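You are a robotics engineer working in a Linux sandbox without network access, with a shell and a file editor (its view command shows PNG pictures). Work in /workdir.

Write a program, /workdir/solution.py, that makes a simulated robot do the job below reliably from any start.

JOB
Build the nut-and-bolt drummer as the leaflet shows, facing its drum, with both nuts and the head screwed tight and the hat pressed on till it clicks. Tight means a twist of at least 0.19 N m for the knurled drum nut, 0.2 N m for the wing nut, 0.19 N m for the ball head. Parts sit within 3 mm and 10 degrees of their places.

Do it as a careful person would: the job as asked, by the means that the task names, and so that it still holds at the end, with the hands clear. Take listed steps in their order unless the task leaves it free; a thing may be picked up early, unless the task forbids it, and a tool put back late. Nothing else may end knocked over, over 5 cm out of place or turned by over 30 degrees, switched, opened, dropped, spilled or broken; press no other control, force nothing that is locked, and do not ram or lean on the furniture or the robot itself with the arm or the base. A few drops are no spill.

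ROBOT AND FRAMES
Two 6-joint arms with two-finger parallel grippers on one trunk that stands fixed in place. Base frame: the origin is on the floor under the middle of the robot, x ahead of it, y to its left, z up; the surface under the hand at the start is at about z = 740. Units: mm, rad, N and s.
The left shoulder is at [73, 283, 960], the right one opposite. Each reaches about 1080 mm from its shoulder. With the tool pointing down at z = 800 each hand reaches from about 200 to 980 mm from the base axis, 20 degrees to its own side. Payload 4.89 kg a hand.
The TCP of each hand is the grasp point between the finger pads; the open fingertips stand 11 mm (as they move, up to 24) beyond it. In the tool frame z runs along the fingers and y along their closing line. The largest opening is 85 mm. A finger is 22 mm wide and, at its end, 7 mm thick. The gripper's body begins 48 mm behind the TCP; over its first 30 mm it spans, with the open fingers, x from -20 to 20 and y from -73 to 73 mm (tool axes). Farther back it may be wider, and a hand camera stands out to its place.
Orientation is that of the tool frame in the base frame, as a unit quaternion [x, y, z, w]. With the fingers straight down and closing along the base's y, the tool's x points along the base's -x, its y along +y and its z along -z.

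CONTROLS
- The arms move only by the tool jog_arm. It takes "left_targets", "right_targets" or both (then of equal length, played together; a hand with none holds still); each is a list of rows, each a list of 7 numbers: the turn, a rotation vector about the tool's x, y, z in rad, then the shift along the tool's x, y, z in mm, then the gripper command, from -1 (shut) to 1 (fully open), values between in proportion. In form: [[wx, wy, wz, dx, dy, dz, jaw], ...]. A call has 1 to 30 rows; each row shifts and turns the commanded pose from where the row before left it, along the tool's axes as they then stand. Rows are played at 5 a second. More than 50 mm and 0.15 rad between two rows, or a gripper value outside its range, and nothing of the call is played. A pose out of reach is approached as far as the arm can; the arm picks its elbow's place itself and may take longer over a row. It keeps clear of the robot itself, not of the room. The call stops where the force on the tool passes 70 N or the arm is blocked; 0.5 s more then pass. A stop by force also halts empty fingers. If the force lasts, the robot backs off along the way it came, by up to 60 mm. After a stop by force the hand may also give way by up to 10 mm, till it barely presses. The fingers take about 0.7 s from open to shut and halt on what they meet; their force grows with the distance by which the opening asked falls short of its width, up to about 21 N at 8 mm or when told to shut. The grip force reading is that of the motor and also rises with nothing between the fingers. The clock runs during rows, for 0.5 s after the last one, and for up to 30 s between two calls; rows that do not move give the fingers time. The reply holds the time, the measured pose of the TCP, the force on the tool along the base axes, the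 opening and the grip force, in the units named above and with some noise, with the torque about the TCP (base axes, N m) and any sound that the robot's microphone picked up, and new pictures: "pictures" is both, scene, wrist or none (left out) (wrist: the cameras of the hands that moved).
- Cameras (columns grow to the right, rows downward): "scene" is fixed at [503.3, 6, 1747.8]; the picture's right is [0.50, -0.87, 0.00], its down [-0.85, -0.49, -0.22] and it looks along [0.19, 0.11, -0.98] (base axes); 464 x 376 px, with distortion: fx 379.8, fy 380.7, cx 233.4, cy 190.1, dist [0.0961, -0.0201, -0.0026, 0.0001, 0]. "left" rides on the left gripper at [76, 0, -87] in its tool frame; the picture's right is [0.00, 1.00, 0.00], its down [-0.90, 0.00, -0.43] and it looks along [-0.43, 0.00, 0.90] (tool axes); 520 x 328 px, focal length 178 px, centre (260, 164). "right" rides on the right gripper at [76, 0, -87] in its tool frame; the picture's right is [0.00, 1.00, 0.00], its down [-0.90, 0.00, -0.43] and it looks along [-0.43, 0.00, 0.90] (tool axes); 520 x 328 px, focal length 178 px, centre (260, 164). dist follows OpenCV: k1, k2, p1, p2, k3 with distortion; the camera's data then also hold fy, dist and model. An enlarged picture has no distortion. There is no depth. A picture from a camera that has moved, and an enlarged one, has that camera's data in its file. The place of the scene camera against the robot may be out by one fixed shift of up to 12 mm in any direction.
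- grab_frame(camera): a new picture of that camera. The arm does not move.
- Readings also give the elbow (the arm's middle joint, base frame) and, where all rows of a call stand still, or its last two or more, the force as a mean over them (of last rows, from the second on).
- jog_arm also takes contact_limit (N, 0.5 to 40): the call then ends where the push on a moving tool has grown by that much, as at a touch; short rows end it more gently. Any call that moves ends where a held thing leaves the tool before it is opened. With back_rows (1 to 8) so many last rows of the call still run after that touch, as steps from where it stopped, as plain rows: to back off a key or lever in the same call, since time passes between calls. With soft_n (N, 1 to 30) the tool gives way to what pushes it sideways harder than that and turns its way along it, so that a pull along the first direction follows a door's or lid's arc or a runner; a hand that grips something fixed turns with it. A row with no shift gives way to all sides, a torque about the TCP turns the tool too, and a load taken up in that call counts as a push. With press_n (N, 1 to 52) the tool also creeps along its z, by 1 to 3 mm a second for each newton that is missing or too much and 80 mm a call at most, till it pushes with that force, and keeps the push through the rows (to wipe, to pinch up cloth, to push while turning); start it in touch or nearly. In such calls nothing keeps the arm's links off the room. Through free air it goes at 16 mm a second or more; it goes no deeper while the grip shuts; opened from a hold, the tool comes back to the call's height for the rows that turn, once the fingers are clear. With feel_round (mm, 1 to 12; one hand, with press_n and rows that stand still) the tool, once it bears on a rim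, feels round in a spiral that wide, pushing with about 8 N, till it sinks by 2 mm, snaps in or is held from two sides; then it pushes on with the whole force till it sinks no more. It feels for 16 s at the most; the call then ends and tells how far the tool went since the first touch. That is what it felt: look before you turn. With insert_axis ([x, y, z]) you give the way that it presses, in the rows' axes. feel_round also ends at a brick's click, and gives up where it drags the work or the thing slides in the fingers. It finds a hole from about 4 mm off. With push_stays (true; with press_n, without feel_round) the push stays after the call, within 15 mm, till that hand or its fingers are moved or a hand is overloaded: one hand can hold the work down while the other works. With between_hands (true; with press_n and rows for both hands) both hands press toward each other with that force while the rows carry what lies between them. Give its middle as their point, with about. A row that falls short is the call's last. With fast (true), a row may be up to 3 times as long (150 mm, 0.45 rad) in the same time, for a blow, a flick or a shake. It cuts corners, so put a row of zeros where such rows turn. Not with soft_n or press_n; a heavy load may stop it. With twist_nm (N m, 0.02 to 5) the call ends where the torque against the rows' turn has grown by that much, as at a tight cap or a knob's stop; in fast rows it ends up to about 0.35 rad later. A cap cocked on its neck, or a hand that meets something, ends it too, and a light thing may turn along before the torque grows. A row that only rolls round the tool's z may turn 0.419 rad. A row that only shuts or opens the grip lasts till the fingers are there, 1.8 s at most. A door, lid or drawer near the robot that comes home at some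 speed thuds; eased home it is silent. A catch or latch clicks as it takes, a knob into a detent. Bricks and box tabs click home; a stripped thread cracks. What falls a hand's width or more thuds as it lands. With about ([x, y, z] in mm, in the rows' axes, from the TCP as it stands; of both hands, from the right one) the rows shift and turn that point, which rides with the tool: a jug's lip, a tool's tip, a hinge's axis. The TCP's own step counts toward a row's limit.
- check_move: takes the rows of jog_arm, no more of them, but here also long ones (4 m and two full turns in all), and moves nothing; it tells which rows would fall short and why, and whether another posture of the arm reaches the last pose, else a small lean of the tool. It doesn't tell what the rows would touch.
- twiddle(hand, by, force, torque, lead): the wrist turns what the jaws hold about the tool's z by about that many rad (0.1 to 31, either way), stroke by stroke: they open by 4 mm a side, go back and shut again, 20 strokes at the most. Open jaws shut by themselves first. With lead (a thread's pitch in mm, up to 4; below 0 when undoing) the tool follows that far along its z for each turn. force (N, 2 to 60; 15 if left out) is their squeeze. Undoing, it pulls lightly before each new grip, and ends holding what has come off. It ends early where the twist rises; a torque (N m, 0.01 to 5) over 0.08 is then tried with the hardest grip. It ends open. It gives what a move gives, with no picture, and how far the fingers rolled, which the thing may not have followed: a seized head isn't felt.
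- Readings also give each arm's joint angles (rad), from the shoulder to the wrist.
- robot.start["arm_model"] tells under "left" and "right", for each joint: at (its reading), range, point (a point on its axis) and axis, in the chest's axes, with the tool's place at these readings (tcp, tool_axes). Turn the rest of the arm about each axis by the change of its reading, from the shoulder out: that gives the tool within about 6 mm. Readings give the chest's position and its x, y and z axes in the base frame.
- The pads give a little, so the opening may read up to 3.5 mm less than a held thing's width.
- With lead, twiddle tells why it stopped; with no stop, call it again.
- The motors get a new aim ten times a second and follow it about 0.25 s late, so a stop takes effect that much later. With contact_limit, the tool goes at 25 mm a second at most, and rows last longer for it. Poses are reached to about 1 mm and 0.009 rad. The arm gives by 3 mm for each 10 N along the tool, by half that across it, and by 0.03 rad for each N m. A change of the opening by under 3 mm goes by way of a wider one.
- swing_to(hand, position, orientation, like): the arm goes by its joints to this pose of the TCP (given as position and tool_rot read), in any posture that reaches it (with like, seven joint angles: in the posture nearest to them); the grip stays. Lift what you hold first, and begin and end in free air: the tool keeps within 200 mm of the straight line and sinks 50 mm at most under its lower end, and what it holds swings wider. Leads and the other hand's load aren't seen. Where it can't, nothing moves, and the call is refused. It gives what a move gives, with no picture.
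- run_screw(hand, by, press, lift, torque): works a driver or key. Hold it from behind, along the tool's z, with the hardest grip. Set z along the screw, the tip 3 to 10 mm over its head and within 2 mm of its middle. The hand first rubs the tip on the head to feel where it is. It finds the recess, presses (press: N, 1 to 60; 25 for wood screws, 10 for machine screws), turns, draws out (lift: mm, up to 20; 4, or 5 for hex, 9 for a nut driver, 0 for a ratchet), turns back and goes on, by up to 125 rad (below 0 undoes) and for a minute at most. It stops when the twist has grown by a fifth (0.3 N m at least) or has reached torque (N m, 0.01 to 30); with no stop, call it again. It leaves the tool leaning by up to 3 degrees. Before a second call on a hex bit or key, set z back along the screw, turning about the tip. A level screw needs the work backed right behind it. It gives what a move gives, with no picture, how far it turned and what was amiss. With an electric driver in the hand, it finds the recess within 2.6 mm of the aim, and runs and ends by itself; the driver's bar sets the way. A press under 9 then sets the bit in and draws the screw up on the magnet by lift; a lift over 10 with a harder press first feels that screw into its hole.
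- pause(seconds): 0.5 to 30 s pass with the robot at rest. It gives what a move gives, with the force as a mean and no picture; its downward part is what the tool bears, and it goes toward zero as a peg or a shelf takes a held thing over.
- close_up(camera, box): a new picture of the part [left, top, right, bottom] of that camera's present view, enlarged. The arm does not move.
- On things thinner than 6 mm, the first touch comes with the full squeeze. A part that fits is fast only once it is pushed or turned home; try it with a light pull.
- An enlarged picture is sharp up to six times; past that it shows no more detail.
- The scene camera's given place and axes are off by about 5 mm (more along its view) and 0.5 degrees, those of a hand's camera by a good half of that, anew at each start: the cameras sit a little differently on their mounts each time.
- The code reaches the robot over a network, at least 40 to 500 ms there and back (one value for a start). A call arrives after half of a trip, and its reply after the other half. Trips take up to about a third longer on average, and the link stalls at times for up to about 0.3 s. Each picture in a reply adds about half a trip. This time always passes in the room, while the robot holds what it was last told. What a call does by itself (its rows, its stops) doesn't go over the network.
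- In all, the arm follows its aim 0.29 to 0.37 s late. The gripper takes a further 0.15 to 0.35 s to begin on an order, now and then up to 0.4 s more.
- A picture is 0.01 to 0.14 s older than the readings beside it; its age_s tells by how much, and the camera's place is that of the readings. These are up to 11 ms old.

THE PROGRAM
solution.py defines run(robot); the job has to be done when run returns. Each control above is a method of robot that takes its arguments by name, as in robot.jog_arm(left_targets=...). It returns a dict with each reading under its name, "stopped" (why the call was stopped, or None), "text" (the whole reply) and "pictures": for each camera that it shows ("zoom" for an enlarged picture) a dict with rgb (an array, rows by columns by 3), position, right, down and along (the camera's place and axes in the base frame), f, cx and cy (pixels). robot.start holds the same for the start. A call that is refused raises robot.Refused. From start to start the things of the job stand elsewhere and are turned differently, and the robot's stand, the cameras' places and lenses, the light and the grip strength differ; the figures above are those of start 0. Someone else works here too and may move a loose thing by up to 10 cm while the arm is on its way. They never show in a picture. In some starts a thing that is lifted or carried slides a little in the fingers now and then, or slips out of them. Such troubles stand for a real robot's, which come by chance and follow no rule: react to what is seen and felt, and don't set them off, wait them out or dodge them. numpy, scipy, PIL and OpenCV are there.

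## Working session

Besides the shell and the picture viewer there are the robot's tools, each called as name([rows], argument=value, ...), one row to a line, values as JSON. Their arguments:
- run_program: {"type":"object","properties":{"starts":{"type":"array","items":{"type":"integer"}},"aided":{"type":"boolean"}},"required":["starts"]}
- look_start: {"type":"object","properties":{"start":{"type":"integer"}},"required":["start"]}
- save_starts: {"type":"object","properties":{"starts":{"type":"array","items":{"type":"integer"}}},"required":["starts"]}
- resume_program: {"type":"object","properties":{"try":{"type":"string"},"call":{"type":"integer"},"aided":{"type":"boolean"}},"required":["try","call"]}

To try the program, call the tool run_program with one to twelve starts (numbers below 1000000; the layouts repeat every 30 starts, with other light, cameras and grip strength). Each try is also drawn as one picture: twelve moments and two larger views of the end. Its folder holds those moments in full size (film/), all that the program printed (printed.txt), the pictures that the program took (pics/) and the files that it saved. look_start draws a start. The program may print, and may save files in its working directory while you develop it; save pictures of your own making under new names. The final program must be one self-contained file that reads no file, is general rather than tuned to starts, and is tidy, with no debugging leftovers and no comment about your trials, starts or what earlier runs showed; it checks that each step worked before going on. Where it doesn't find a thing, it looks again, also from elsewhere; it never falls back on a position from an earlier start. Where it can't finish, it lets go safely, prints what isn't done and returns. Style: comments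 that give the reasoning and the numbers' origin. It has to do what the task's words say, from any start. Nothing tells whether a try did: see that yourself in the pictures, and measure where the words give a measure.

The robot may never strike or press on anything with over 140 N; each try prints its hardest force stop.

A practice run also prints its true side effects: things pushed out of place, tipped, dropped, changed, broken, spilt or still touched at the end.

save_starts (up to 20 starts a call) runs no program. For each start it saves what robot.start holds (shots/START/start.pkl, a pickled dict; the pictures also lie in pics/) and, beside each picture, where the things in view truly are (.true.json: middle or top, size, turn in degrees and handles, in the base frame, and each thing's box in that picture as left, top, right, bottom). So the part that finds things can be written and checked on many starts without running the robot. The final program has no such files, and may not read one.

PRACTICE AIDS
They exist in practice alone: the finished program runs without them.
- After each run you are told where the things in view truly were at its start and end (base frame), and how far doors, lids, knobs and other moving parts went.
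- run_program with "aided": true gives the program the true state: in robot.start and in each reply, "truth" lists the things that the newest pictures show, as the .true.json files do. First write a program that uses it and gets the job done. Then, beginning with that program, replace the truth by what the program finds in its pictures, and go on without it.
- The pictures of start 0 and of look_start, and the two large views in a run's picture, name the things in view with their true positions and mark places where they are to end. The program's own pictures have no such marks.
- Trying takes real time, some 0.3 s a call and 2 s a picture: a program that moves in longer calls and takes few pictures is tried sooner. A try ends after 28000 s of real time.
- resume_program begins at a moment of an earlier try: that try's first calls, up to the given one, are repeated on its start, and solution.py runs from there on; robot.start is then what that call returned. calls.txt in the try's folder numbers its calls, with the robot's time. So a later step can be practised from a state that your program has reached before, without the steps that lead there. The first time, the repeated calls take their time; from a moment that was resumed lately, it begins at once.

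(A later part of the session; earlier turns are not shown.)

```bash
cd /workdir && cat src/e_arm.py src/f_bench.py
```

```text
# ----------------------------------------------------------------------------
# The arms.
# ----------------------------------------------------------------------------

DOWN = pose(np.diag([-1.0, 1, -1]))     # fingers down, the camera on the robot's side
OPEN = 85.0


class Trouble(Exception):
    """The job can't go on."""


class Mishap(Trouble):
    """A step didn't work, but is worth another go after a new look."""


class Kinematics:
    """Closed-form joint angles of one arm, in the posture that it starts in."""

    def __init__(self, model, chest):
        point, axis, tcp = np.array(model["point"]), np.array(model["axis"]), np.array(model["tcp"])
        # The right arm is the mirror image of the left one, so all is worked out for the left.
        self.mirror = np.diag([1, np.sign(point[0, 1]), 1, 1])
        self.pivot = apply(self.mirror, point[0] + chest)
        self.offset = abs((tcp - point[0]) @ axis[1])
        self.upper, self.fore = (np.linalg.norm(np.cross(point[b] - point[a], axis[1]))
                                 for a, b in ((1, 3), (3, 4)))
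        self.link = abs((tcp - point[4]) @ axis[5])
        self.tool = np.linalg.norm(np.cross(tcp - point[5], axis[5]))
        self.range = np.delete(model["range"], 2, 0)
        # The elbow keeps off its stretched singularity and off the fold where the hand meets the arm.
        self.range[2] = 0.1, 2.66

    def solve(self, T, roomy=False):
        """The six angles and points along the wrist and forearm, or None out of reach.

        A roomy pose leaves the joints enough play for small corrections.
        """
        T = self.mirror @ T @ self.mirror
        x, z = T[:3, 0], T[:3, 2]
        wrist = T[:3, 3] - self.tool * z - self.pivot
        distance = np.hypot(*wrist[:2])
        if distance < 1.5 * self.offset:
            return None
        pan = np.arctan2(wrist[1], wrist[0]) + np.arcsin(self.offset / distance)
        ahead, aside = heading(pan), heading(pan + np.pi / 2)
        link = unit(np.cross(z, aside))
        inner = wrist - self.link * link
        u, v = inner @ ahead, inner[2]
        cos = (u * u + v * v - self.upper ** 2 - self.fore ** 2) / (2 * self.upper * self.fore)
        if abs(cos) > 1 or abs(z @ aside) > 0.95:
            return None
        elbow = np.arccos(cos)
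        lift = np.arctan2(u, v) - np.arctan2(self.fore * np.sin(elbow), self.upper + self.fore * cos)
        q = np.array([-pan, lift, elbow, lift + elbow - np.arctan2(-link[2], link @ ahead),
                      np.pi / 2 + np.arcsin(z @ aside), np.arctan2(np.cross(link, x) @ z, -link @ x)])
        if (q < self.range[:, 0] + roomy * np.array([.04, .04, .2, .04, .04, .1])).any() \
                or (q > self.range[:, 1] - roomy * np.array([.04, .04, .04, .04, .04, .1])).any():
            return None
        back = -(ahead * np.sin(lift + elbow) + Z * np.cos(lift + elbow))
        end = inner + self.offset * aside
        spine = [wrist + 60 * z, wrist, (wrist + inner) / 2, inner, (inner + end) / 2,
                 *(end + back * d for d in (0, 70, 140, 210))]
        return q, apply(self.mirror, np.array(spine) + self.pivot)

    def orientation(self, q):
        """The tool's orientation at the joint angles q."""
        T = turn(-Z * q[0]) @ turn(Y * (q[1] + q[2] - q[3])) @ turn(X * (q[4] - np.pi / 2)) \
            @ turn(Z * q[5]) @ DOWN
        return self.mirror @ T @ self.mirror


def fingertip(opening):
    """How far the fingertips stand beyond the TCP: they swing on 57 mm links, from 11 to 24 mm."""
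    return np.sqrt(57.0 ** 2 - (opening / 2 - 5.5) ** 2) - 32.6


def finger_boxes(opening):
    """Boxes (x0, x1, y0, y1, z0, z1) round the +y finger: pad, its backing, then the linkage."""
    y, z = opening / 2, fingertip(opening)
    return [(-11, 11, y, y + 7.5, z - 38, z),
            (-8, 8, y + 7, y + 14.5, z - 25, z - 6),
            (-8, 8, y + 7, y + 18, z - 40, z - 25),
            (-20, 20, y + 1.5, y + 15, z - 55, z - 39),
            (-14, 14, y + 7, y + 31, z - 58, z - 42),
            (-20, 20, 0, max(63, y + 31), -95, -48)]


def box_skin(box, spacing):
    axes = [np.linspace(a, b, int(np.ceil((b - a) / spacing)) + 1) for a, b in np.reshape(box, (3, 2))]
    points = lattice(*axes)
    return points[((points == box[::2]) | (points == box[1::2])).any(1)]


def both_fingers(points):
    return np.vstack([points, points * (1, -1, 1)])


# The hand behind the fingers, measured in a picture from the other hand: the round
# housing, the camera, its stalk and the small box opposite.
HOUSING = np.vstack([
    [38 * heading(a) + z * Z for a in np.arange(0, 6.2, 0.24) for z in np.arange(-80, -200, -9)],
    box_skin((61, 97, -15, 15, -112, -77), 8), box_skin((36, 65, -6, 6, -120, -98), 8),
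    box_skin((-54, -29, -22, 22, -118, -76), 8)])
LINK_BALL = 55 * sphere_points(50)      # the wrist and the forearm are about 100 mm thick


@lru_cache(maxsize=None)
def finger_clouds(opening):
    """Points on the slim ends of the fingers, and on their linkage."""
    boxes = finger_boxes(opening)
    return (both_fingers(np.vstack([box_skin(b, 2.5) for b in boxes[:3]])),
            both_fingers(np.vstack([box_skin(b, 5.5) for b in boxes[3:]])))


class Relief:
    """The height of the table and all on it, in 1 mm cells, to keep the arms clear of it."""

    CORNER, CELLS = np.array([100, -800]), (1250, 1700)

    def __init__(self, heights):
        self.heights = heights
        self._widened = {}

    @classmethod
    def level(cls, z):
        return cls(np.full(cls.CELLS, z, np.float32))

    def cells(self, points):
        row, column = ((points[..., k] + (0.5 - self.CORNER[k])).astype(int) for k in (0, 1))
        return row * self.CELLS[1] + column

    def raised(self, points):
        """A copy that reaches up to these points."""
        heights = self.heights.copy()
        np.maximum.at(heights.ravel(), self.cells(points).clip(0, heights.size - 1), points[:, 2].astype(np.float32))
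        return Relief(heights)

    def height(self, points, margin=0):
        """The greatest height within margin mm of each point."""
        if margin not in self._widened:
            form = cv2.MORPH_ELLIPSE if 1 < margin < 10 else cv2.MORPH_RECT
            self._widened[margin] = cv2.dilate(
                self.heights, cv2.getStructuringElement(form, (2 * margin + 1,) * 2))
        return self._widened[margin].take(self.cells(points), mode="clip")

    def gap(self, points, margin=0):
        return (points[:, 2] - self.height(points, margin)).min()


class Arm:
    """One arm with its gripper and its camera."""

    CAMERA = pose(np.array([[0, 1, 0], [-0.903, 0, -0.43], [-0.43, 0, 0.903]]).T, (76.3, 0, -86.4))
    PICTURE = np.array([520, 328])

    def __init__(self, robot, side):
        self.robot, self.side = robot, side
        self.kinematics = Kinematics(robot.start["arm_model"][side], robot.start["chest position"])
        self.focal = robot.start["pictures"][side]["f"]
        self.correction = np.eye(4)     # from the camera's given pose to its true one
        self.aim = OPEN                 # the opening asked for
        self.load = None                # points of what is held, in the tool frame
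        self.heard = ""                 # the sounds of the last move
        self.read(robot.start)
        self.commanded = self.pose      # the pose that the next row starts from
        # The camera's given place and the tool's reading differ by a fixed shift of a millimetre or two.
        self.bias = robot.start["pictures"][side]["position"] - (self.pose @ self.CAMERA)[:3, 3]

    def read(self, reply):
        def value(name):
            return np.array(reply[f"{self.side}_{name}"])
        self.pose = pose(Rotation.from_quat(value("tool_rot")).as_matrix(), value("position"))
        self.joints = np.delete(value("joint angles"), 2)
        self.opening = float(value("opening"))
        self.force, self.torque = value("wrist_force"), value("wrist_torque")
        return reply

    def fits(self, T, relief, openings=None, spare=0, load=None, roomy=True):
        """Whether the arm reaches T and is clear of the relief there, with spare mm in hand."""
        if load is not None and relief.gap(apply(T, load), spare) < spare:
            return False
        # The margins grow with the distance from the fingertips, as the hand's model gets rougher.
        for opening in openings or (self.opening,):
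            tips, linkage = finger_clouds(round(opening))
            if relief.gap(apply(T, tips), 1 + spare) < 0.5 + spare \
                    or relief.gap(apply(T, linkage), 3 + spare) < 2 + spare:
                return False
        if relief.gap(apply(T, HOUSING), 6 + spare) < 4 + spare:
            return False
        solution = self.kinematics.solve(T, roomy)
        return solution is not None and relief.gap((solution[1][:, None] + LINK_BALL).reshape(-1, 3), 15) > 5

    def rows(self, path):
        jaw = float(np.clip(self.aim / OPEN * 2 - 1, -1, 1))
        steps = (inverse(a) @ b for a, b in zip([self.commanded, *path], path))
        return [[*rotvec_of(step).tolist(), *step[:3, 3].tolist(), jaw] for step in steps]

    def play(self, path, rest=2, **options):
        """Follow a list of poses, then stand for some rows, since the arm lags its aim.

        Returns why the move was stopped, or None.
        """
        path = [*path, *[path[-1] if len(path) else self.commanded] * rest]
        rows, self.heard = self.rows(path), ""
        for first in range(0, len(rows), 30):
            try:
                reply = self.read(self.robot.jog_arm(**{f"{self.side}_targets": rows[first:first + 30]}, **options))
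            except self.robot.Refused as refusal:
                self.reckon([self.commanded, *path])
                raise Mishap(f"the {self.side} arm refused a move ({refusal})") from refusal
            self.heard += str(reply.get("heard") or "")
            if reply["stopped"]:
                break
        self.reckon([self.commanded, *path] if reply["stopped"] else path[-1:] * 2)
        if "is now the measured" in reply["text"]:
            self.commanded = self.pose
        return reply["stopped"]

    def reckon(self, path):
        """Keep track of the commanded pose, which a call leaves somewhere on its path.

        The hand lands up to 0.7 mm off it, anew with each move; counting rows from
        the reading would add one such error to the next.
        """
        def distance(T):
            return np.linalg.norm((T - self.pose) * (60, 60, 60, 1))
        T = min((T for a, b in zip(path, path[1:]) for T in [a, *self.line(a, b, 0.2, 0.005)]), key=distance)
        share = np.interp(distance(T), (1, 3), (0.15, 1))   # far off, the robot has set it anew
        self.commanded = moved(T, T[:3, 3], share * np.r_[rotvec_of(self.pose @ inverse(T)), (self.pose - T)[:3, 3]])

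    def line(self, a, b, step=45.0, turn_step=0.14):
        """Poses along the straight way from a to b, within a row's limits."""
        way, rotvec = b[:3, 3] - a[:3, 3], rotvec_of(b @ inverse(a))
        n = int(max(1, np.ceil(np.linalg.norm(way) / step), np.ceil(np.linalg.norm(rotvec) / turn_step)))
        return [shift(way * k / n) @ turn_about(a[:3, 3], rotvec * k / n) @ a for k in range(1, n + 1)]

    def sweep(self, a, b):
        """As line, but turning the way the joints do, so that the wrist stays in its range."""
        ends = [self.kinematics.solve(T) for T in (a, b)]
        if any(end is None for end in ends):
            return None
        for n in itertools.count(int(np.linalg.norm(b[:3, 3] - a[:3, 3]) / 49) + 1):
            path = [shift(a[:3, 3] + t * (b - a)[:3, 3])
                    @ self.kinematics.orientation(ends[0][0] + t * (ends[1][0] - ends[0][0]))
                    for t in np.arange(1, n) / n] + [b]
            if all(np.trace(p[:3, :3].T @ q[:3, :3]) > 1 + 2 * np.cos(0.147)
                   for p, q in zip([a, *path], path)):
                return path

    def go(self, T, step=45.0, **options):
        return self.play(self.line(self.commanded, T, step), **options)

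    def route(self, T, relief, opening):
        """A clear way to T in two lists of poses: up as far as needed; then across and down."""
        def lifted(end, z):
            higher = shift(Z * max(0, z - end[2, 3])) @ end
            return higher if self.kinematics.solve(higher, roomy=True) else end

        start, a, b = self.commanded, self.commanded, T
        for z in min(start[2, 3], T[2, 3]) + np.arange(0, 400, 15):
            a, b = lifted(a, z), lifted(b, z)
            across = self.sweep(a, b)
            if across is None:
                continue
            checks = [p for u, v in zip([a, *across], across) for p in self.line(u, v, 16)]
            if self.fits(a, relief, None, 8, self.load, False) \
                    and all(self.fits(p, relief, (opening,), 8, self.load, False) for p in [a, *checks]):
                # A still row at each corner keeps the lagging arm from cutting it.
                return (self.line(start, a) + [a] if a[2, 3] > start[2, 3] else [],
                        across + ([b] + self.line(b, T, 30) if b[2, 3] > T[2, 3] else []))
        raise Mishap(f"the {self.side} hand has no clear way")

    def travel(self, T, relief, opening=None):
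        """Go to T over everything; the fingers take on a new opening only once they are up in the clear."""
        for _ in range(3):
            rise, rest = self.route(T, relief, opening or self.opening)
            if opening in (None, self.aim):
                stopped = self.play(rise + rest)
            else:
                stopped = (rise and self.play(rise, 0)) or self.grip(opening) \
                    or self.play(self.line(self.commanded, rest[0]) + rest[1:])
            if stopped:
                raise Mishap(f"the {self.side} hand was {stopped}")
            if np.linalg.norm((self.pose - T)[:3, 3]) < 5:
                return
        raise Mishap(f"the {self.side} hand falls short")

    def grip(self, opening):
        self.aim = opening
        return self.play([], 1)

    def centre(self, T, point, tolerance):
        """Nudge the hand sideways till a point of the tool frame is right over where it would be at T.

        The joints move in steps of 0.1 degrees, so each nudge lands up to 0.7 mm off anew.
        """
        for _ in range(5):
            miss = (apply(self.pose, point) - apply(T, point)) * (1, 1, 0)
            if np.linalg.norm(miss) < tolerance:
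                break
            self.go(shift(-0.7 * miss) @ self.commanded, rest=1)

    def roll(self, T):
        """How far the wrist is rolled about the tool's z from the middle of its range, at an upright pose."""
        wrist = apply(self.kinematics.mirror, T[:3, 3]) - self.kinematics.pivot
        pan = np.arctan2(wrist[1], wrist[0]) + np.arcsin(self.kinematics.offset / np.hypot(*wrist[:2]))
        return (self.kinematics.mirror[1, 1] * pan - np.arctan2(T[1, 0], T[0, 0])) % (2 * np.pi) - np.pi

    def spin(self, by, step, **options):
        """Roll about the tool's z, by step rad a row at most."""
        return self.play([self.commanded @ turn(Z * a) for a in np.linspace(0, by, int(abs(by) / step) + 2)[1:]],
                         **options)

    def look(self, points=None, blockers=()):
        """A picture, enlarged as far as still shows the points."""
        if points is None:
            picture = self.robot.grab_frame(camera=self.side)["pictures"][self.side]
        else:
            q = apply(inverse(self.pose @ self.CAMERA @ self.correction), points)
            pixels = np.clip(self.PICTURE / 2 + self.focal * q[:, :2] / np.maximum(q[:, 2:], 1),
                             0, self.PICTURE)
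            half = np.clip((np.ptp(pixels, axis=0) / self.PICTURE).max(), 1 / 6, 1) * self.PICTURE / 2
            middle = np.clip((pixels.min(0) + pixels.max(0)) / 2, half, self.PICTURE - half)
            box = np.r_[middle - half, middle + half].round(2).tolist()
            picture = self.robot.close_up(camera=self.side, box=box)["pictures"]["zoom"]
        return View(picture, self.bias, self.correction, [(Fingers(self.opening), self.pose), *blockers])

    def viewpoint(self, target, direction, distance, relief, yaw=None):
        """The handiest pose from which the camera sees target from about that direction."""
        now = np.arctan2(-self.pose[1, 0], -self.pose[0, 0])
        yaws = np.arange(-3, 4) * 30 * DEG if yaw is None else yaw * np.array([1, 0.8, 0.6])
        home = unit(apply(self.kinematics.mirror, self.kinematics.pivot) + 500 * Z - target)
        options = []
        # Rows 55 to 150 of the picture are well clear of the fingers and of its border.
        for rank, way in enumerate([direction, unit(direction + 0.4 * Z), unit(direction + 0.5 * home),
                                    unit(direction + 1.5 * home), unit(direction + 2 * Z), home]):
            for roll, col, row in itertools.product(yaws, (-0.6, -0.3, 0, 0.3, 0.6), (-0.6, -0.35, -0.08)):
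                T = turn(Z * roll) @ DOWN
                lean = swing(T[:3, :3] @ self.CAMERA[:3, :3] @ (col, row, 1), -way)
                T = turn(lean) @ T
                T = shift(target + distance * way - apply(T, self.CAMERA[:3, 3])) @ T
                options.append((2 * rank + np.linalg.norm(lean) + 0.5 * abs(col) + 0.5 * abs(row + 0.35)
                                + (0.3 * abs(roll - now) + 0.2 * abs(roll) if yaw is None
                                   else 2 * abs(roll - yaw)), T))
        for _, T in sorted(options, key=lambda option: option[0]):
            if self.fits(T, relief, (self.opening, OPEN), 10, self.load):
                return T
        return None


class Fingers:
    """The hand's own fingers, as something that blocks its camera's sight."""

    def __init__(self, opening):
        boxes = np.reshape(finger_boxes(opening), (-1, 3, 2)) + (-0.4, 0.4)
        self.boxes = np.vstack([boxes, boxes * np.array([1, -1, 1])[:, None]])

    def hides(self, points, eye):
        t = (self.boxes[:, None] - eye[:, None]) / (points - eye + 1e-9)[:, :, None]
        enter, leave = t.min(3).max(2), t.max(3).min(2)
        return ((enter < leave) & (enter < 1) & (leave > 0)).any(0)



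# ----------------------------------------------------------------------------
# The workbench: what stands where, as far as it has been seen.
# ----------------------------------------------------------------------------

TABLE = 740.0       # the table's height as given; the base, once measured, refines it


def chroma(rgb):
    """Red against green and blue against green, which shadows hardly change."""
    logs = np.log(rgb + 8)
    return logs[..., ::2] - logs[..., 1:2]


def find_mat(view):
    """The mat's pose, from the one green patch of its size, or None."""
    green = (chroma(view.blurred(1)) < (-0.1, 0.05)).all(2).astype(np.uint8)
    for contour in cv2.findContours(green, cv2.RETR_EXTERNAL, cv2.CHAIN_APPROX_NONE)[0]:
        border = view.ground(contour[:, 0], TABLE + MAT[2])
        centre, size, degrees = cv2.minAreaRect(border[:, :2].astype(np.float32))
        if np.allclose(sorted(size), MAT[:2], rtol=0.12):
            yaw = (degrees + 90 * (size[0] > size[1]) + 90) % 180 - 90
            return shift((*centre, TABLE + MAT[2])) @ turn(Z * yaw * DEG)
    return None


def disc(radius):
    return cv2.getStructuringElement(cv2.MORPH_ELLIPSE, (2 * radius + 1,) * 2)


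class Bench:
    """The poses of the mat, the base, the leaflet and the parts, and the clutter round them."""

    def __init__(self):
        self.mat_shape, self.base_shape, self.leaflet_shape = mat_shape(), base_shape(), leaflet_shape()
        self.mat = self.base = self.leaflet = None
        self.clutter = {}       # for each patch looked at, points on top of its large things
        self.loose = {}         # part: pose
        self.built = {}         # part: pose on the base
        self.tried = []         # tool pose and width of each grasp so far

    def floor(self, points, margin=0):
        """The height of the mat or the table under the points, with the mat grown by margin."""
        on_mat = (abs(apply(inverse(self.mat), points)[..., :2]) < np.divide(MAT[:2], 2) + margin).all(-1)
        return self.mat[2, 3] - MAT[2] * ~on_mat

    def off_the_edge(self, points, eye):
        """Whether points are seen clear of the mat's edge, which bears out any shape laid along it."""
        hits = (eye + (points - eye) * (self.mat[2, 3] - down - eye[2]) / (points - eye)[:, 2:] for down in (0, MAT[2]))
        return np.all([self.floor(hit, -2) == self.floor(hit, 2) for hit in hits], 0)

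    def assembly(self, but=None):
        return [(part.shape, self.base @ T) for part, T in self.built.items() if part is not but]

    def things(self, but=None):
        """(shape, pose) of the base and the parts."""
        return [(self.base_shape, self.base), *self.assembly(but),
                *((part.shape, T) for part, T in self.loose.items() if part is not but)]

    def relief(self, but=None):
        """The heights of everything but one part."""
        top = lattice(*(np.arange(-size / 2, size / 2, 0.7) for size in MAT[:2]), [0.0])
        for x, y, radius, height in PEGS:
            top[np.hypot(top[:, 0] - x, top[:, 1] - y) < radius, 2] = height
        points = [apply(self.mat, top), *self.clutter.values(),
                  *(apply(T, shape.skin) for shape, T in self.things(but))]
        if self.leaflet is not None:
            points.append(apply(self.leaflet @ LEAFLET_LEAN,
                                lattice(np.arange(0, 298, 1.4), np.arange(-210, 210, 0.7), [0])))
        return Relief.level(self.mat[2, 3] - MAT[2]).raised(np.vstack(points))

    def strays(self, view, centre, half):
        """Places in a patch of the bench with edges that no known thing explains.

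        Large things beside the mat (baskets, shirts) are noted as clutter on the way.
        """
        axes = [np.arange(-h - 45, h + 46.0) for h in half]     # with a border, to judge sizes
        points = centre + lattice(*axes, [0])
        points[:, 2] = self.floor(points) + 0.5

        def picture(values):
            return np.reshape(values, (len(axes[0]), len(axes[1]), -1)).astype(np.float32).squeeze()
        view.blockers += [(self.mat_shape, self.mat), *self.things()]
        if self.leaflet is not None:
            view.blockers.append((self.leaflet_shape, self.leaflet))
        shown = cv2.erode(picture(view.shows(points)), disc(5)) > 0
        on_mat, on_table = (picture(self.floor(points, m) == self.mat[2, 3] - MAT[2] * (m > 0)) > 0 for m in (-4, 5))
        rgb = cv2.remap(view.blurred(0.8), picture(view.project(points)[0]), None, cv2.INTER_LINEAR)

        # Wood is redder than green and greener than blue by over 0.1; cloth and plastic aren't.
        red, blue = chroma(rgb).transpose(2, 0, 1)
        wood = (red > 0.07) & (blue < -0.14) & (red < -2 * blue)
        large = cv2.morphologyEx(picture(shown & on_table & ~wood), cv2.MORPH_CLOSE, disc(3))
        large = cv2.morphologyEx(large, cv2.MORPH_OPEN, disc(28), borderValue=0)
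        inward = cv2.distanceTransform(large.astype(np.uint8), cv2.DIST_L2, 3).ravel()
        # Rims are up to 60 mm high and heaps up to 120; what is seen may lie at any such height.
        foot, height = points[inward > 0], (57 + inward[inward > 0]).clip(62, 120)
        self.clutter[tuple(centre.round())] = np.vstack([
            foot + (view.eye - foot) * (1, 1, 0) * h / (view.eye[2] - foot[:, 2:]) + np.outer(height, Z)
            for h in (0, 60)])

        gx, gy = np.gradient(np.log(rgb + DARK) @ CONTRASTS, axis=(0, 1))
        edges = (dot(gx, gx) + dot(gy, gy) > 0.09 ** 2) & shown & (on_mat | on_table) \
            & (cv2.dilate(large, disc(6)) == 0)
        crowd = cv2.GaussianBlur(picture(edges), (0, 0), 10)
        peaks = (crowd == cv2.dilate(crowd, disc(12))) & (crowd > 0.08)
        return list(points[peaks.ravel() & (abs(points - centre)[:, :2] <= np.add(half, 6)).all(1)])

    def rests(self, part, T):
        """A factor, 1 where the part at T lies on the mat, the table, the base's plate or a peg."""
        corners, middle = apply(T, part.shape.corners), part.middle(T)
        sunk = (self.floor(corners, -2) - corners[:, 2]).max()
        afloat = corners[:, 2].min() - self.floors(middle, part.shape.radius)[1]
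        return 1 - 0.1 * np.clip(max(sunk, afloat) - 2.5, 0, 4)

    def floors(self, place, radius):
        """The lowest and the highest level that a part within radius of place may rest on."""
        low, high = self.floor(place, -radius), self.floor(place, radius)
        x, y, _ = apply(inverse(self.mat), place)
        perches = [height for px, py, _, height in PEGS if np.hypot(x - px, y - py) < radius]
        x, y, _ = apply(inverse(self.base), place)
        perches += [top for px, top in (FIGURE, DRUM, CYMBAL, HEAD_PEG) if np.hypot(x - px, y) < radius + 20]
        return low, high + max([PLATE * (abs(x) < 80 + radius and abs(y) < 36 + radius), *perches])

    def matches(self, part, views, place, count, hints=()):
        """(score, pose) for the likeliest poses of the part near place, and for those hinted at."""
        guesses = part.stencils.guesses(views, place, self.floors(place, part.shape.radius + 10), count)
        found = []
        for T in [*hints, *(shake(part.shape, T, views, 1.5 * part.stencils.cell)
                            for match, T in guesses if match > 0.24)]:
            T = fit(part.shape, shake(part.shape, T, views, 1.5), views)
            found.append((support(part.shape, T, views, self.off_the_edge) * self.rests(part, T), part.righted(T)))
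        return found

    def is_free(self, part, T):
        """Whether the part could be at T without sharing its room with a known thing."""
        points = apply(T, part.cloud[::4])
        return all((shape.depth(apply(inverse(other), points)) > -0.5).mean() < 0.12
                   for shape, other in self.things(but=part)
                   if np.linalg.norm(apply(other, shape.middle) - part.middle(T)) < shape.radius + part.shape.radius)
```

```bash
cd /workdir && cat src/g_grasp.py src/h_scout.py
```

```text
# ----------------------------------------------------------------------------
# Choosing a grasp that works both where the part lies and where it has to go.
# ----------------------------------------------------------------------------

BACK_OFF = 24.0     # mm from which the fingers come in along their own axis
LONGEST_SLIDE = 12.0
SCRAPE = 2.0        # mm by which a grasp may call for fingertips under the floor; they then close along it
DROP = 5.0          # mm over the mat from which a part may be let go, where the fingers touch down first
FRICTION = 0.45     # of the pads on steel, from the twist at which they slip
STEEPEST = 66 * DEG     # leaning more, the hand's housing meets the table


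@dataclass
class Plan:
    cost: float
    hold: np.ndarray    # the tool's pose in the part's frame
    width: float
    opening: float
    scrapes: bool       # the part is so low that the fingertips must touch the floor
    goal: np.ndarray    # the part's pose when it is let go
    final: bool         # the goal is its place in the drummer, not a spot to take it anew from


def makeshift_pinches(part, lying):
    """Level pinches on the upper reaches of a part, for when its own pinches are out of reach."""
    found = {}
    for azimuth, depth in itertools.product(range(0, 180, 10), (1, 2, 3, 4, 5, 6.5, 8, 11, 15)):
        level = inverse(lying) @ turn(Z * azimuth * DEG)
        points = apply(inverse(level), part.shape.skin)
        points = points[points[:, 2] > points[:, 2].max() - depth]
        ends = points[:, 1].min(), points[:, 1].max()
        near, far = (points[abs(points[:, 1] - end) < 0.5] for end in ends)
        # The hold is the shakier, the farther the two patches of touch are from facing each other.
        apart, partner = KDTree(far[:, ::2]).query(near[:, ::2])
        best = apart < apart.min() + 0.7
        a, b, width = near[best].mean(0), far[partner[best]].mean(0), np.ptp(ends)
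        if width > 5 and apart.min() < FRICTION * width:
            frame = level @ shift(((a[0] + b[0]) / 2, np.mean(ends), min(a[2], b[2])))
            found[azimuth, round(width)] = Pinch(frame, width, 0, 0.3 + 6 * apart.min() / width, abs(a[0] - b[0]) / 2)
    return list(found.values())


def grasps(part, pinches):
    """All ways to hold the part, as arrays of (tool pose in the part's frame, width, weakness)."""
    found = []
    for frame, width, length, shaky, skew in pinches:
        touch = np.linspace(-length / 2, length / 2, 25)
        heights = np.unique([0, *np.array([-0.4, 0.4]) * length * (length > 6)])
        for pitch, flip in itertools.product(np.arange(0, 360, 15) * DEG, (0, np.pi)):
            axes = turn(Y * pitch) @ DOWN @ turn(Z * flip)
            # The point at this height of the line of touch lies at (aside, deep) on the pad.
            height, aside, deep = lattice(heights, (0, -6, 6), (1.5, 3, 4.5, 6.5, 9, 13)).T[..., None]
            on_pad = np.minimum(11 - skew * abs(axes[0, 0]) - abs(aside + (touch - height) * axes[2, 0]),
                                deep - (touch - height) * axes[2, 2])
            span = length * (on_pad > 0.5).mean(1)
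            lever = np.linalg.norm(apply(frame, height * Z) - part.shape.centroid, axis=1)
            weakness = shaky + 2.5 / on_pad.max(1).clip(0.01, 8) + (3 + 0.1 * lever) / (span + 3) \
                + 0.02 * abs(aside[:, 0])
            holds = np.tile(axes, (len(height), 1, 1))
            holds[:, :3, 3] = height * Z - aside * axes[:3, 0] \
                - (fingertip(width) - deep - skew * abs(axes[0, 2])) * axes[:3, 2]
            sound = on_pad.max(1) > 1
            found.append((frame @ holds[sound], np.full(sound.sum(), width), weakness[sound]))
    return [np.concatenate(column) for column in zip(*found)]


def fingers_pass(part, hold, width):
    """Whether only the pads meet the part as the fingers come in and shut."""
    x, y, z = apply(inverse(hold), part.cloud).T
    x, y, tip = abs(x), abs(y) - width / 2, fingertip(width)
    return not (((x < 12) & (z < tip + 0.5) & (y > 0.7)) | ((x < 22) & (z < tip - 37) & (y > 0.7))
                | (z < -44)).any()


def seat_pose(part, yaw=0.0):
    """The part's place, in the base's frame."""
    return shift((part.post[0], 0, part.seat)) @ turn(Z * yaw)


def awkwardness(T, roll=0.06):
    """A cost for leaning the tool and for rolling its camera away from the robot's side."""
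    lean = angle(T[..., :3, 2], -Z)
    return np.where(lean < STEEPEST, 0.8 * lean ** 2, np.inf) + roll * np.arctan2(T[..., 1, 0], -T[..., 0, 0]) ** 2


def seat_for(arm, bench, relief, part, hold, openings):
    """The best pose on its post to which the part can be taken in this hold, or None."""
    seats = sorted((bench.base @ seat_pose(part, yaw * DEG) for yaw in part.yaws),
                   key=lambda seat: awkwardness(seat @ hold))
    # Where the fingers can't follow, a part that is well on its post may slide the last bit.
    for slide_down, seat in itertools.product((0, 5, LONGEST_SLIDE), seats[:12]):
        goal = shift(slide_down * Z) @ seat
        if slide_down <= max(0, part.reach - 5) and all(arm.fits(T, relief, openings, 1) for T in (
                goal @ hold, goal @ hold @ shift(-BACK_OFF * Z), shift(Z * (part.reach + 30)) @ seat @ hold)):
            return goal
    return None


def free_spots(bench, relief, part, lying):
    """Places on the mat with room round them, the roomiest and nearest first."""
    spots = apply(bench.mat, lattice(np.arange(-80, 81, 10), np.arange(-220, 221, 10), [0]))
    room = sum(10.0 * (relief.height(spots, margin) < spots[:, 2] + 2) for margin in (20, 30, 40, 50))
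    fresh = np.linalg.norm((spots - part.middle(lying))[:, :2], axis=1) > 30
    merit = room - 0.08 * np.linalg.norm(spots[:, :2], axis=1) - 0.03 * abs(spots[:, 1])
    chosen = []
    for k in np.argsort(-merit):
        if fresh[k] and room[k] + 10 > part.shape.radius - 5 \
                and all(np.linalg.norm(spots[k] - other) > 50 for other in chosen):
            chosen.append(spots[k])
    return chosen[:3]


def spot_for(arm, relief, spots, part, up, hold, openings):
    """A pose on a free spot where the part can be set down this way up and in this hold, or None."""
    options = []
    for (rank, spot), yaw in itertools.product(enumerate(spots), np.arange(0, 360, 30) * DEG):
        T = turn(Z * yaw) @ turn(swing(up, Z))
        T = shift(spot - (*part.middle(T)[:2], (part.shape.corners @ up).min())) @ T
        if arm.kinematics.solve(T @ hold):
            # With its top toward the robot, a lying part is easy to stand up afterwards.
            options.append((0.3 * rank + awkwardness(T @ hold) + T[0, 2], T))
    for _, T in sorted(options, key=lambda option: option[0])[:16]:
        if all(arm.fits(shift(DROP * Z) @ T @ hold @ shift(-back * Z), relief, openings) for back in (0, BACK_OFF)):
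            return T
    return None


@lru_cache(maxsize=None)
def landings(part):
    """Ways up in which the part may be let go on the mat, and a cost for how it then comes to rest."""
    ups = np.vstack([Z, -Z, sphere_points(4000)])       # 3 degrees apart
    tree = KDTree(ups)
    near = tree.query(ups, 20)[1]
    # It keeps tipping the way that lowers its centre of mass most.
    height = ((part.shape.centroid - part.shape.corners) @ ups.T).max(0)
    rest = near[np.arange(len(ups)), height[near].argmin(1)]
    for _ in range(7):
        rest = rest[rest]
    tilt = np.arccos(abs(ups[rest, 2]) if part.reversible else ups[rest, 2])
    cost = 2.5 * (tilt - tilt.min())[near].max(1) + 1.2 * angle(ups, ups[rest])
    some = tree.query(np.vstack([Z, -Z, sphere_points(700)]))[1]
    return ups[some], cost[some]


def finger_corners(holds, openings):
    """The four outer corners of the fingertips, for arrays of tool poses and of openings for each."""
    for x, side in itertools.product((-11, 11), (-1, 1)):
        yield (np.stack(np.broadcast_arrays(x, side * (openings / 2 + 7.5), fingertip(openings), 1), -1)
               @ holds.mT)[..., :3]


def mounting_costs(part, holds):
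    """For each hold, the cost of putting the part on its post with it."""
    costs = awkwardness(holds, roll=0)
    if part.twist or part.snaps:    # these need the tool's axis on the post's
        aside = np.linalg.norm(np.cross(holds[:, :3, 2], holds[:, :3, 3]), axis=1)
        costs[(angle(holds[:, :3, 2], -Z) > DEG) | (aside > 1)] = np.inf
    # The post's tip must stay out of the palm.
    x, _, z = ((Z * (part.reach - LONGEST_SLIDE) - holds[:, None, :3, 3]) @ holds[:, :3, :3])[:, 0].T
    return np.where((abs(x) < 30) & (z < -45), np.inf, costs)


def landing_costs(part, holds, widths):
    """For each hold, the least cost of setting the part down with it, and the way up for that."""
    ups, costs = landings(part)
    lean = np.arccos(np.clip(-holds[:, :3, 2] @ ups.T, -1, 1))
    gap = reduce(np.minimum, (corner[:, 0] @ ups.T for corner in finger_corners(holds, widths[:, None] + 3))) \
        - (part.shape.corners @ ups.T).min(0)
    costs = np.where((lean < STEEPEST) & (gap > 1 - DROP), costs + 0.8 * lean ** 2 + 0.25 * (1 - gap).clip(0), np.inf)
    return costs.min(1), ups[costs.argmin(1)]


def plan_grasp(arm, bench, part):
    """The best way for this arm to take the part toward its place, or None.

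    If no hold serves for both ends, the part is set down on the mat as nearly
    upright as can be, to be taken anew from there.
    """
    plans = [plan_with(arm, bench, part, part.pinches)]
    if not (plans[0] and plans[0].final):
        plans.append(plan_with(arm, bench, part, makeshift_pinches(part, bench.loose[part])))
    return min(filter(None, plans), key=lambda plan: plan.cost, default=None)


def plan_with(arm, bench, part, pinches):
    relief = bench.relief(but=part)
    lying = bench.loose[part]
    # The part's height is off by up to 2 mm against the relief's, but it is known to rest on it.
    corners = apply(lying, part.shape.corners)
    lying = shift(-Z * np.clip((corners[:, 2] - bench.floor(corners, -2)).min(), -2, 2)) @ lying
    holds, widths, weakness = grasps(part, pinches)
    picks = lying @ holds
    # Each hold comes with choices, at a cost: the gap a side, the spare room, and whether it scrapes.
    gaps, spares, scrapes, penalties = np.array([(5, 1, 0, 0), (3, 1, 0, 0.3), (2.5, 0, 0, 0.8), (2.5, 0, SCRAPE, 4)]).T
    costs = (weakness + awkwardness(picks))[:, None] + penalties
    for T, width in bench.tried:    # what has failed on this spot is likely to fail again
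        alike = (np.linalg.norm((picks - T)[:, :3, 3], axis=1) < 20) & (abs(picks[:, :3, 1] @ T[:3, 1]) > 0.9)
        costs[alike & (abs(widths - width) < 2)] += 0.5
        costs[alike & (picks[:, :3, 0] @ T[:3, 0] > 0.98)] += 0.3
    for corner in finger_corners(picks, widths[:, None] + 2 * gaps):    # a quick first test
        costs[corner[..., 2] + scrapes < relief.height(corner, 1) + 0.5 + spares] = np.inf
    some = np.isfinite(costs).any(1)
    holds, widths, picks, costs = holds[some], widths[some], picks[some], costs[some]

    landing, ups = landing_costs(part, holds, widths)
    total = costs + np.array([mounting_costs(part, holds), 3 + landing])[..., None]
    if pinches is not part.pinches:     # too unsure a hold to meet a post with
        total[0] = np.inf
    spots = free_spots(bench, relief, part, lying)
    failures = [0, 0]
    for aside, k, choice in zip(*np.unravel_index(np.argsort(total, None)[:12000], total.shape)):
        if total[aside, k, choice] == np.inf or failures[aside] > 200:
            continue
        openings, pick = (widths[k], widths[k] + 2 * gaps[choice]), shift(scrapes[choice] * Z) @ picks[k]
        way = [pick @ shift(-BACK_OFF * Z * t) for t in (0, 0.33, 0.67, 1)] + [shift(40 * Z) @ pick]
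        if fingers_pass(part, holds[k], widths[k]) and all(arm.fits(T, relief, openings, int(spares[choice])) for T in way):
            goal = spot_for(arm, relief, spots, part, ups[k], holds[k], openings) if aside \
                else seat_for(arm, bench, relief, part, holds[k], openings)
            if goal is not None:
                # At full stretch the arm can't come in over things, so the other one should rather do it.
                stretched = any(arm.kinematics.solve(shift(110 * Z) @ T, roomy=True) is None for T in (pick, goal @ holds[k]))
                return Plan(total[aside, k, choice] + stretched, holds[k], *openings, scrapes[choice] > 0, goal, not aside)
            failures[aside] += 1
    return None


# ----------------------------------------------------------------------------
# Looking round with the hand cameras.
# ----------------------------------------------------------------------------

SURE = 0.36         # a support that wrong matches hardly ever reach
LIKELY = 0.27       # the least support of a right match, in poor light or half hidden
FAINT = 0.2         # the same from one side, between the fingers
BALL = sphere_points(30)
THREE_SIDES = [heading(245 * DEG, 36 * DEG), heading(115 * DEG, 36 * DEG), heading(np.pi, 3 * DEG)]
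LOW_SIDES = [heading(215 * DEG, 55 * DEG), heading(145 * DEG, 55 * DEG)]    # these show heights best


class Scout:
    """Keeps the bench's picture up to date, and only one arm at a time over it."""

    def __init__(self, robot):
        self.arms = Arm(robot, "left"), Arm(robot, "right")
        self.bench, self.parts = Bench(), kit()
        self.arm = self.arms[1]
        self.calibrated = set()

    def relief(self, but=None):
        # Until the leaflet is found, the hands stay as high as they start.
        return Relief.level(TABLE + 280) if self.bench.leaflet is None else self.bench.relief(but)

    def park(self):
        self.arm.travel(shift(apply(self.arm.kinematics.mirror, (450, 480, TABLE + 325))) @ DOWN, self.relief(), OPEN)

    def use(self, arm):
        if arm is not self.arm:
            self.park()
            self.arm = arm
        if self.bench.leaflet is not None and arm not in self.calibrated:
            self.calibrate()

    def face(self, target, direction, distance, yaw=None):
        """Bring the camera to a viewpoint; False if there is none."""
        relief = self.relief()
        T = self.arm.viewpoint(target, direction, distance, relief, yaw)
        if T is not None:
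            self.arm.travel(T, relief, OPEN if self.arm.load is None else None)
        return T is not None

    def get_bearings(self):
        """Find the mat, the base on it and the leaflet behind it."""
        bench = self.bench
        self.use(self.arms[0])
        for x, y in ((600, 30), (500, 250), (500, -150), (750, 100)):
            self.arm.travel(shift((x, y, TABLE + 410)) @ turn(-0.15 * Y) @ DOWN, self.relief())
            bench.mat = find_mat(self.arm.look())
            if bench.mat is not None:
                break
        else:
            raise Trouble("the mat with the kit is not to be seen")
        self.find_base()
        self.find_leaflet()
        self.calibrate()
        self.face(bench.mat[:3, 3], Z, 450)
        bench.mat[2, 3] = bench.base[2, 3]
        bench.mat = fit(bench.mat_shape, bench.mat, [self.arm.look(apply(bench.mat, 1.1 * bench.mat_shape.corners))],
                        (10, 6, 4, 4), (bench.mat, STANDING))
        self.find_leaflet()

    def find_base(self):
        bench, shape = self.bench, self.bench.base_shape
        for azimuth in (180, 130, 230):
            self.face(bench.mat[:3, 3], heading(azimuth * DEG, 20 * DEG), 440)
            view = self.arm.look(apply(bench.mat, lattice((-170, 130), (-220, 220), [0])))
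            T = slide(shape, bench.mat, view, 150, np.arange(0, 180, 4) * DEG)
            # The plate looks the same from either end; the posts tell them apart.
            options = [fit(shape, shake(shape, T @ turn(Z * yaw), [view], 6), [view]) for yaw in (0, np.pi)]
            scores = [support(shape, option, [view]) for option in options]
            log('base', T[:3, 3], scores) #DEV
            if max(scores) > LIKELY:
                bench.base = T @ turn(Z * np.pi * np.argmax(scores))
                return
        raise Trouble("the drummer's base is not to be seen")

    def find_leaflet(self):
        shape, behind = self.bench.leaflet_shape, self.bench.mat @ shift((MAT[0] / 2 + 60, 0, -MAT[2]))
        for azimuth in (180, 150, 210):
            self.face(apply(behind, shape.middle), heading(azimuth * DEG, 35 * DEG), 480)
            view = self.arm.look(apply(behind, shape.middle + 1.5 * (shape.corners - shape.middle)))
            T = slide(shape, behind, view, 140, np.arange(-30, 31) * DEG)
            T = fit(shape, T, [view], (10, 6, 4, 4), (T, STANDING))
            log('leaflet', T[:3, 3], rotvec_of(T) / DEG, support(shape, T, [view])) #DEV
            if support(shape, fit(shape, T, [view], (8, 6, 4, 4)), [view]) > LIKELY:
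                self.bench.leaflet = T
                return
        raise Trouble("the leaflet, which the arms must keep clear of, is not to be seen")

    def calibrate(self):
        """Learn how the camera sits on its mount, and the base's exact pose, from seven sides."""
        arm, bench = self.arm, self.bench
        wide, close = [], []
        for azimuth, tilt, distance, yaw in ((180, 15, 260, 0), (0, 0, 190, 100), (90, 38, 200, 40), (0, 0, 170, 0),
                                             (270, 38, 200, -40), (0, 0, 190, -100), (180, 40, 210, 0)):
            if self.face(apply(bench.base, 70 * Z), heading(azimuth * DEG, tilt * DEG), distance, yaw * DEG):
                wide.append(arm.look(apply(bench.base, lattice((-95, 95), (-50, 50), (0, 60))), bench.assembly()))
                close += [arm.look(apply(bench.base, [(x, 0, top - 10)]), bench.assembly()) for x, top in (FIGURE, CYMBAL)]
        # The plate's lone edges can't be mistaken for each other, so it leads the way.
        T, correction = fit_camera(plate(Shape(2.0, 2.0)), bench.base, wide, arm.correction, (12, 12, 8, 8, 5, 3, 2))
        T, correction = fit_camera(bench.base_shape, T, wide + close, correction, (2, 1.5, 1, 1, 0.7, 0.7, 0.5, 0.5, 0.4))
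        log('cal', arm.side, T[:3, 3], rotvec_of(T) / DEG, correction[:3, 3], rotvec_of(correction) / DEG, len(wide), support(bench.base_shape, T, close)) #DEV
        if len(wide) < 4 or support(bench.base_shape, T, close) < LIKELY:
            raise Trouble(f"the {arm.side} camera could not be calibrated")
        arm.correction, bench.base = correction, T
        self.calibrated.add(arm)

    def photograph(self, places, radius, distance):
        """For each of some places that lie close together, views from three sides."""
        blockers = [(self.bench.mat_shape, self.bench.mat)]
        views = [[self.arm.look(place + radius * BALL, blockers) for place in places]
                 for direction in THREE_SIDES if self.face(np.mean(places, 0), direction, distance)]
        if not views:
            raise Mishap(f"the {self.arm.side} camera can't get near")
        return list(zip(*views))

    def nearer_arm(self, place):
        """The arm to look at a place with; the one in use is kept while it reaches well."""
        reach = [np.hypot(*(apply(arm.kinematics.mirror, place) - arm.kinematics.pivot)[:2]) for arm in self.arms]
        return self.arm if reach[self.arms.index(self.arm)] < 780 else self.arms[int(np.argmin(reach))]

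    def survey(self, near=None, lean=Z):
        """Go over the bench, or the patches near a place, and name the things not yet known."""
        bench, half = self.bench, np.array([85, 100])
        rows = lattice((300, 100, -100, -300), (-205, -35, 135), [0])[:, [1, 0, 2]].reshape(4, 3, 3)
        rows[1::2] = rows[1::2, ::-1]
        places = []
        for centre in apply(bench.mat, rows.reshape(-1, 3)):
            if near is None or (abs(centre - near)[:2] < half + 115).all():
                self.use(self.nearer_arm(centre))
                if self.face(centre, lean, 380, 0):
                    view = self.arm.look(centre + lattice(*zip(-half - 25, half + 50), [0]))
                    places += bench.strays(view, centre, half)
        log('places', *[p[:2].round() for p in places]) #DEV
        candidates = []
        while places:
            places.sort(key=lambda place: np.linalg.norm(place - self.arm.pose[:3, 3]))
            first = places[0]
            group = [place + 12 * Z for place in places if np.linalg.norm(place - first) < 150]
            places = [place for place in places if np.linalg.norm(place - first) >= 150]
            self.use(self.nearer_arm(np.mean(group, 0)))
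            for place, views in zip(group, self.photograph(group, 50, 290)):
                if not all(view.shows(place + 15 * BALL).all() for view in views):      # at the group's rim
                    views, = self.photograph([place], 50, 290)
                candidates += [(*match, part) for part in self.parts if part not in bench.built
                               for match in bench.matches(part, views, place, 3)]
        # The best matches go first; no part can be in two places, nor two parts in one.
        named = set()
        for score, T, part in sorted(candidates, key=lambda candidate: -candidate[0]):
            if part not in named and score > (SURE if part in bench.loose else LIKELY) and bench.is_free(part, T):
                named.add(part)
                elsewhere = np.linalg.norm(part.middle(T) - part.middle(bench.loose.get(part, T))) > 10
                if not (elsewhere and self.inspect(part)):      # it has moved only if its old place is empty
                    bench.loose[part] = T
                log('  named', part.name, round(score, 2), part.middle(T), round(angle(T[:3, 2], Z) / DEG)) #DEV

    def inspect(self, part, arm=None):
        """Measure a loose part from close by; forget its pose if it is no longer there."""
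        last = self.bench.loose[part]
        self.use(arm or self.nearer_arm(part.middle(last)))
        views, = self.photograph([part.middle(last)], part.shape.radius + 12, 210)
        score, T = max(self.bench.matches(part, views, part.middle(last), 8, [last]), key=lambda match: match[0])
        log('inspect', part.name, round(score, 2), part.middle(T), part.middle(T) - part.middle(last), round(angle(T[:3, 2], Z) / DEG)) #DEV
        del self.bench.loose[part]
        if score > LIKELY and self.bench.is_free(part, T):
            self.bench.loose[part] = T
        return part in self.bench.loose

    def look_at(self, part, T):
        return [self.arm.look(part.middle(T) + (part.shape.radius + 8) * BALL, self.bench.things(but=part))]

    def look_at_base(self, part, T):
        """A view of the whole base and a sharper one of the part's post, with the part at T in the way."""
        bench, (x, top) = self.bench, part.post
        blockers = [*bench.assembly(but=part), (part.shape, T)]
        return [self.arm.look(apply(bench.base, points), blockers)
                for points in (1.1 * bench.base_shape.corners, lattice((x - 25, x + 25), (-25, 25), (PLATE, top)))]

    def track_base(self, views):
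        """Follow the base, which stands loose and creeps as it is worked on."""
        bench, shape = self.bench, self.bench.base_shape
        for reach in (0, 4, 10):
            T = shake(shape, bench.base, views, reach) if reach else bench.base
            T = fit(shape, T, views, (2, 1.5, 1, 1), (bench.base, STANDING))
            log('base', views[0].file, reach, round(support(shape, T, views), 2), (T - bench.base)[:2, 3], rotvec_of(T @ inverse(bench.base))[2:] / DEG) #DEV
            if support(shape, T, views) > LIKELY:
                bench.base = T
                return
        self.find_base()
        self.calibrate()
        raise Mishap("the base wasn't where it had stood")

    def find_on_post(self, part):
        """Measure a part that should be on its post, and return how far it is over its seat."""
        bench = self.bench
        guess, close, wide = bench.built[part], [], []
        for side in LOW_SIDES:
            if self.face(part.middle(bench.base @ guess), side, 200):
                close += self.look_at(part, bench.base @ guess)
                wide += self.look_at_base(part, bench.base @ guess)
        if not close:
            raise Mishap(f"the {self.arm.side} camera can't get near")
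        self.track_base(wide)
        for view in wide:
            view.blockers[-1] = bench.base_shape, bench.base
        # If it isn't where it was left, it may have stuck anywhere along the post.
        for views, lifts in ((close, (0, 3, -3)), (wide, np.arange(0, part.reach + 3, 3) + part.seat - guess[2, 3])):
            options = [fit(part.shape, shake(part.shape, T, views, 2.5), views, prior=(T, ON_A_POST))
                       for T in (shift(lift * Z) @ bench.base @ guess for lift in lifts)]
            score, T = max(((support(part.shape, T, views), T) for T in options), key=lambda match: match[0])
            log('on post', views[0].file, round(score, 2), (inverse(bench.base @ seat_pose(part)) @ T)[:3, 3], rotvec_of(inverse(bench.base @ guess) @ T) / DEG) #DEV
            [show(v, [(part.shape, T)]) for v in views]; tru(self, part.name) #DEV
            x, y, z = (inverse(bench.base) @ T)[:3, 3]
            if score > LIKELY and np.hypot(x - part.post[0], y) < 4.5:
                bench.built[part] = inverse(bench.base) @ T
                return z - part.seat
        del bench.built[part]
        raise Mishap("it isn't on its post")
```

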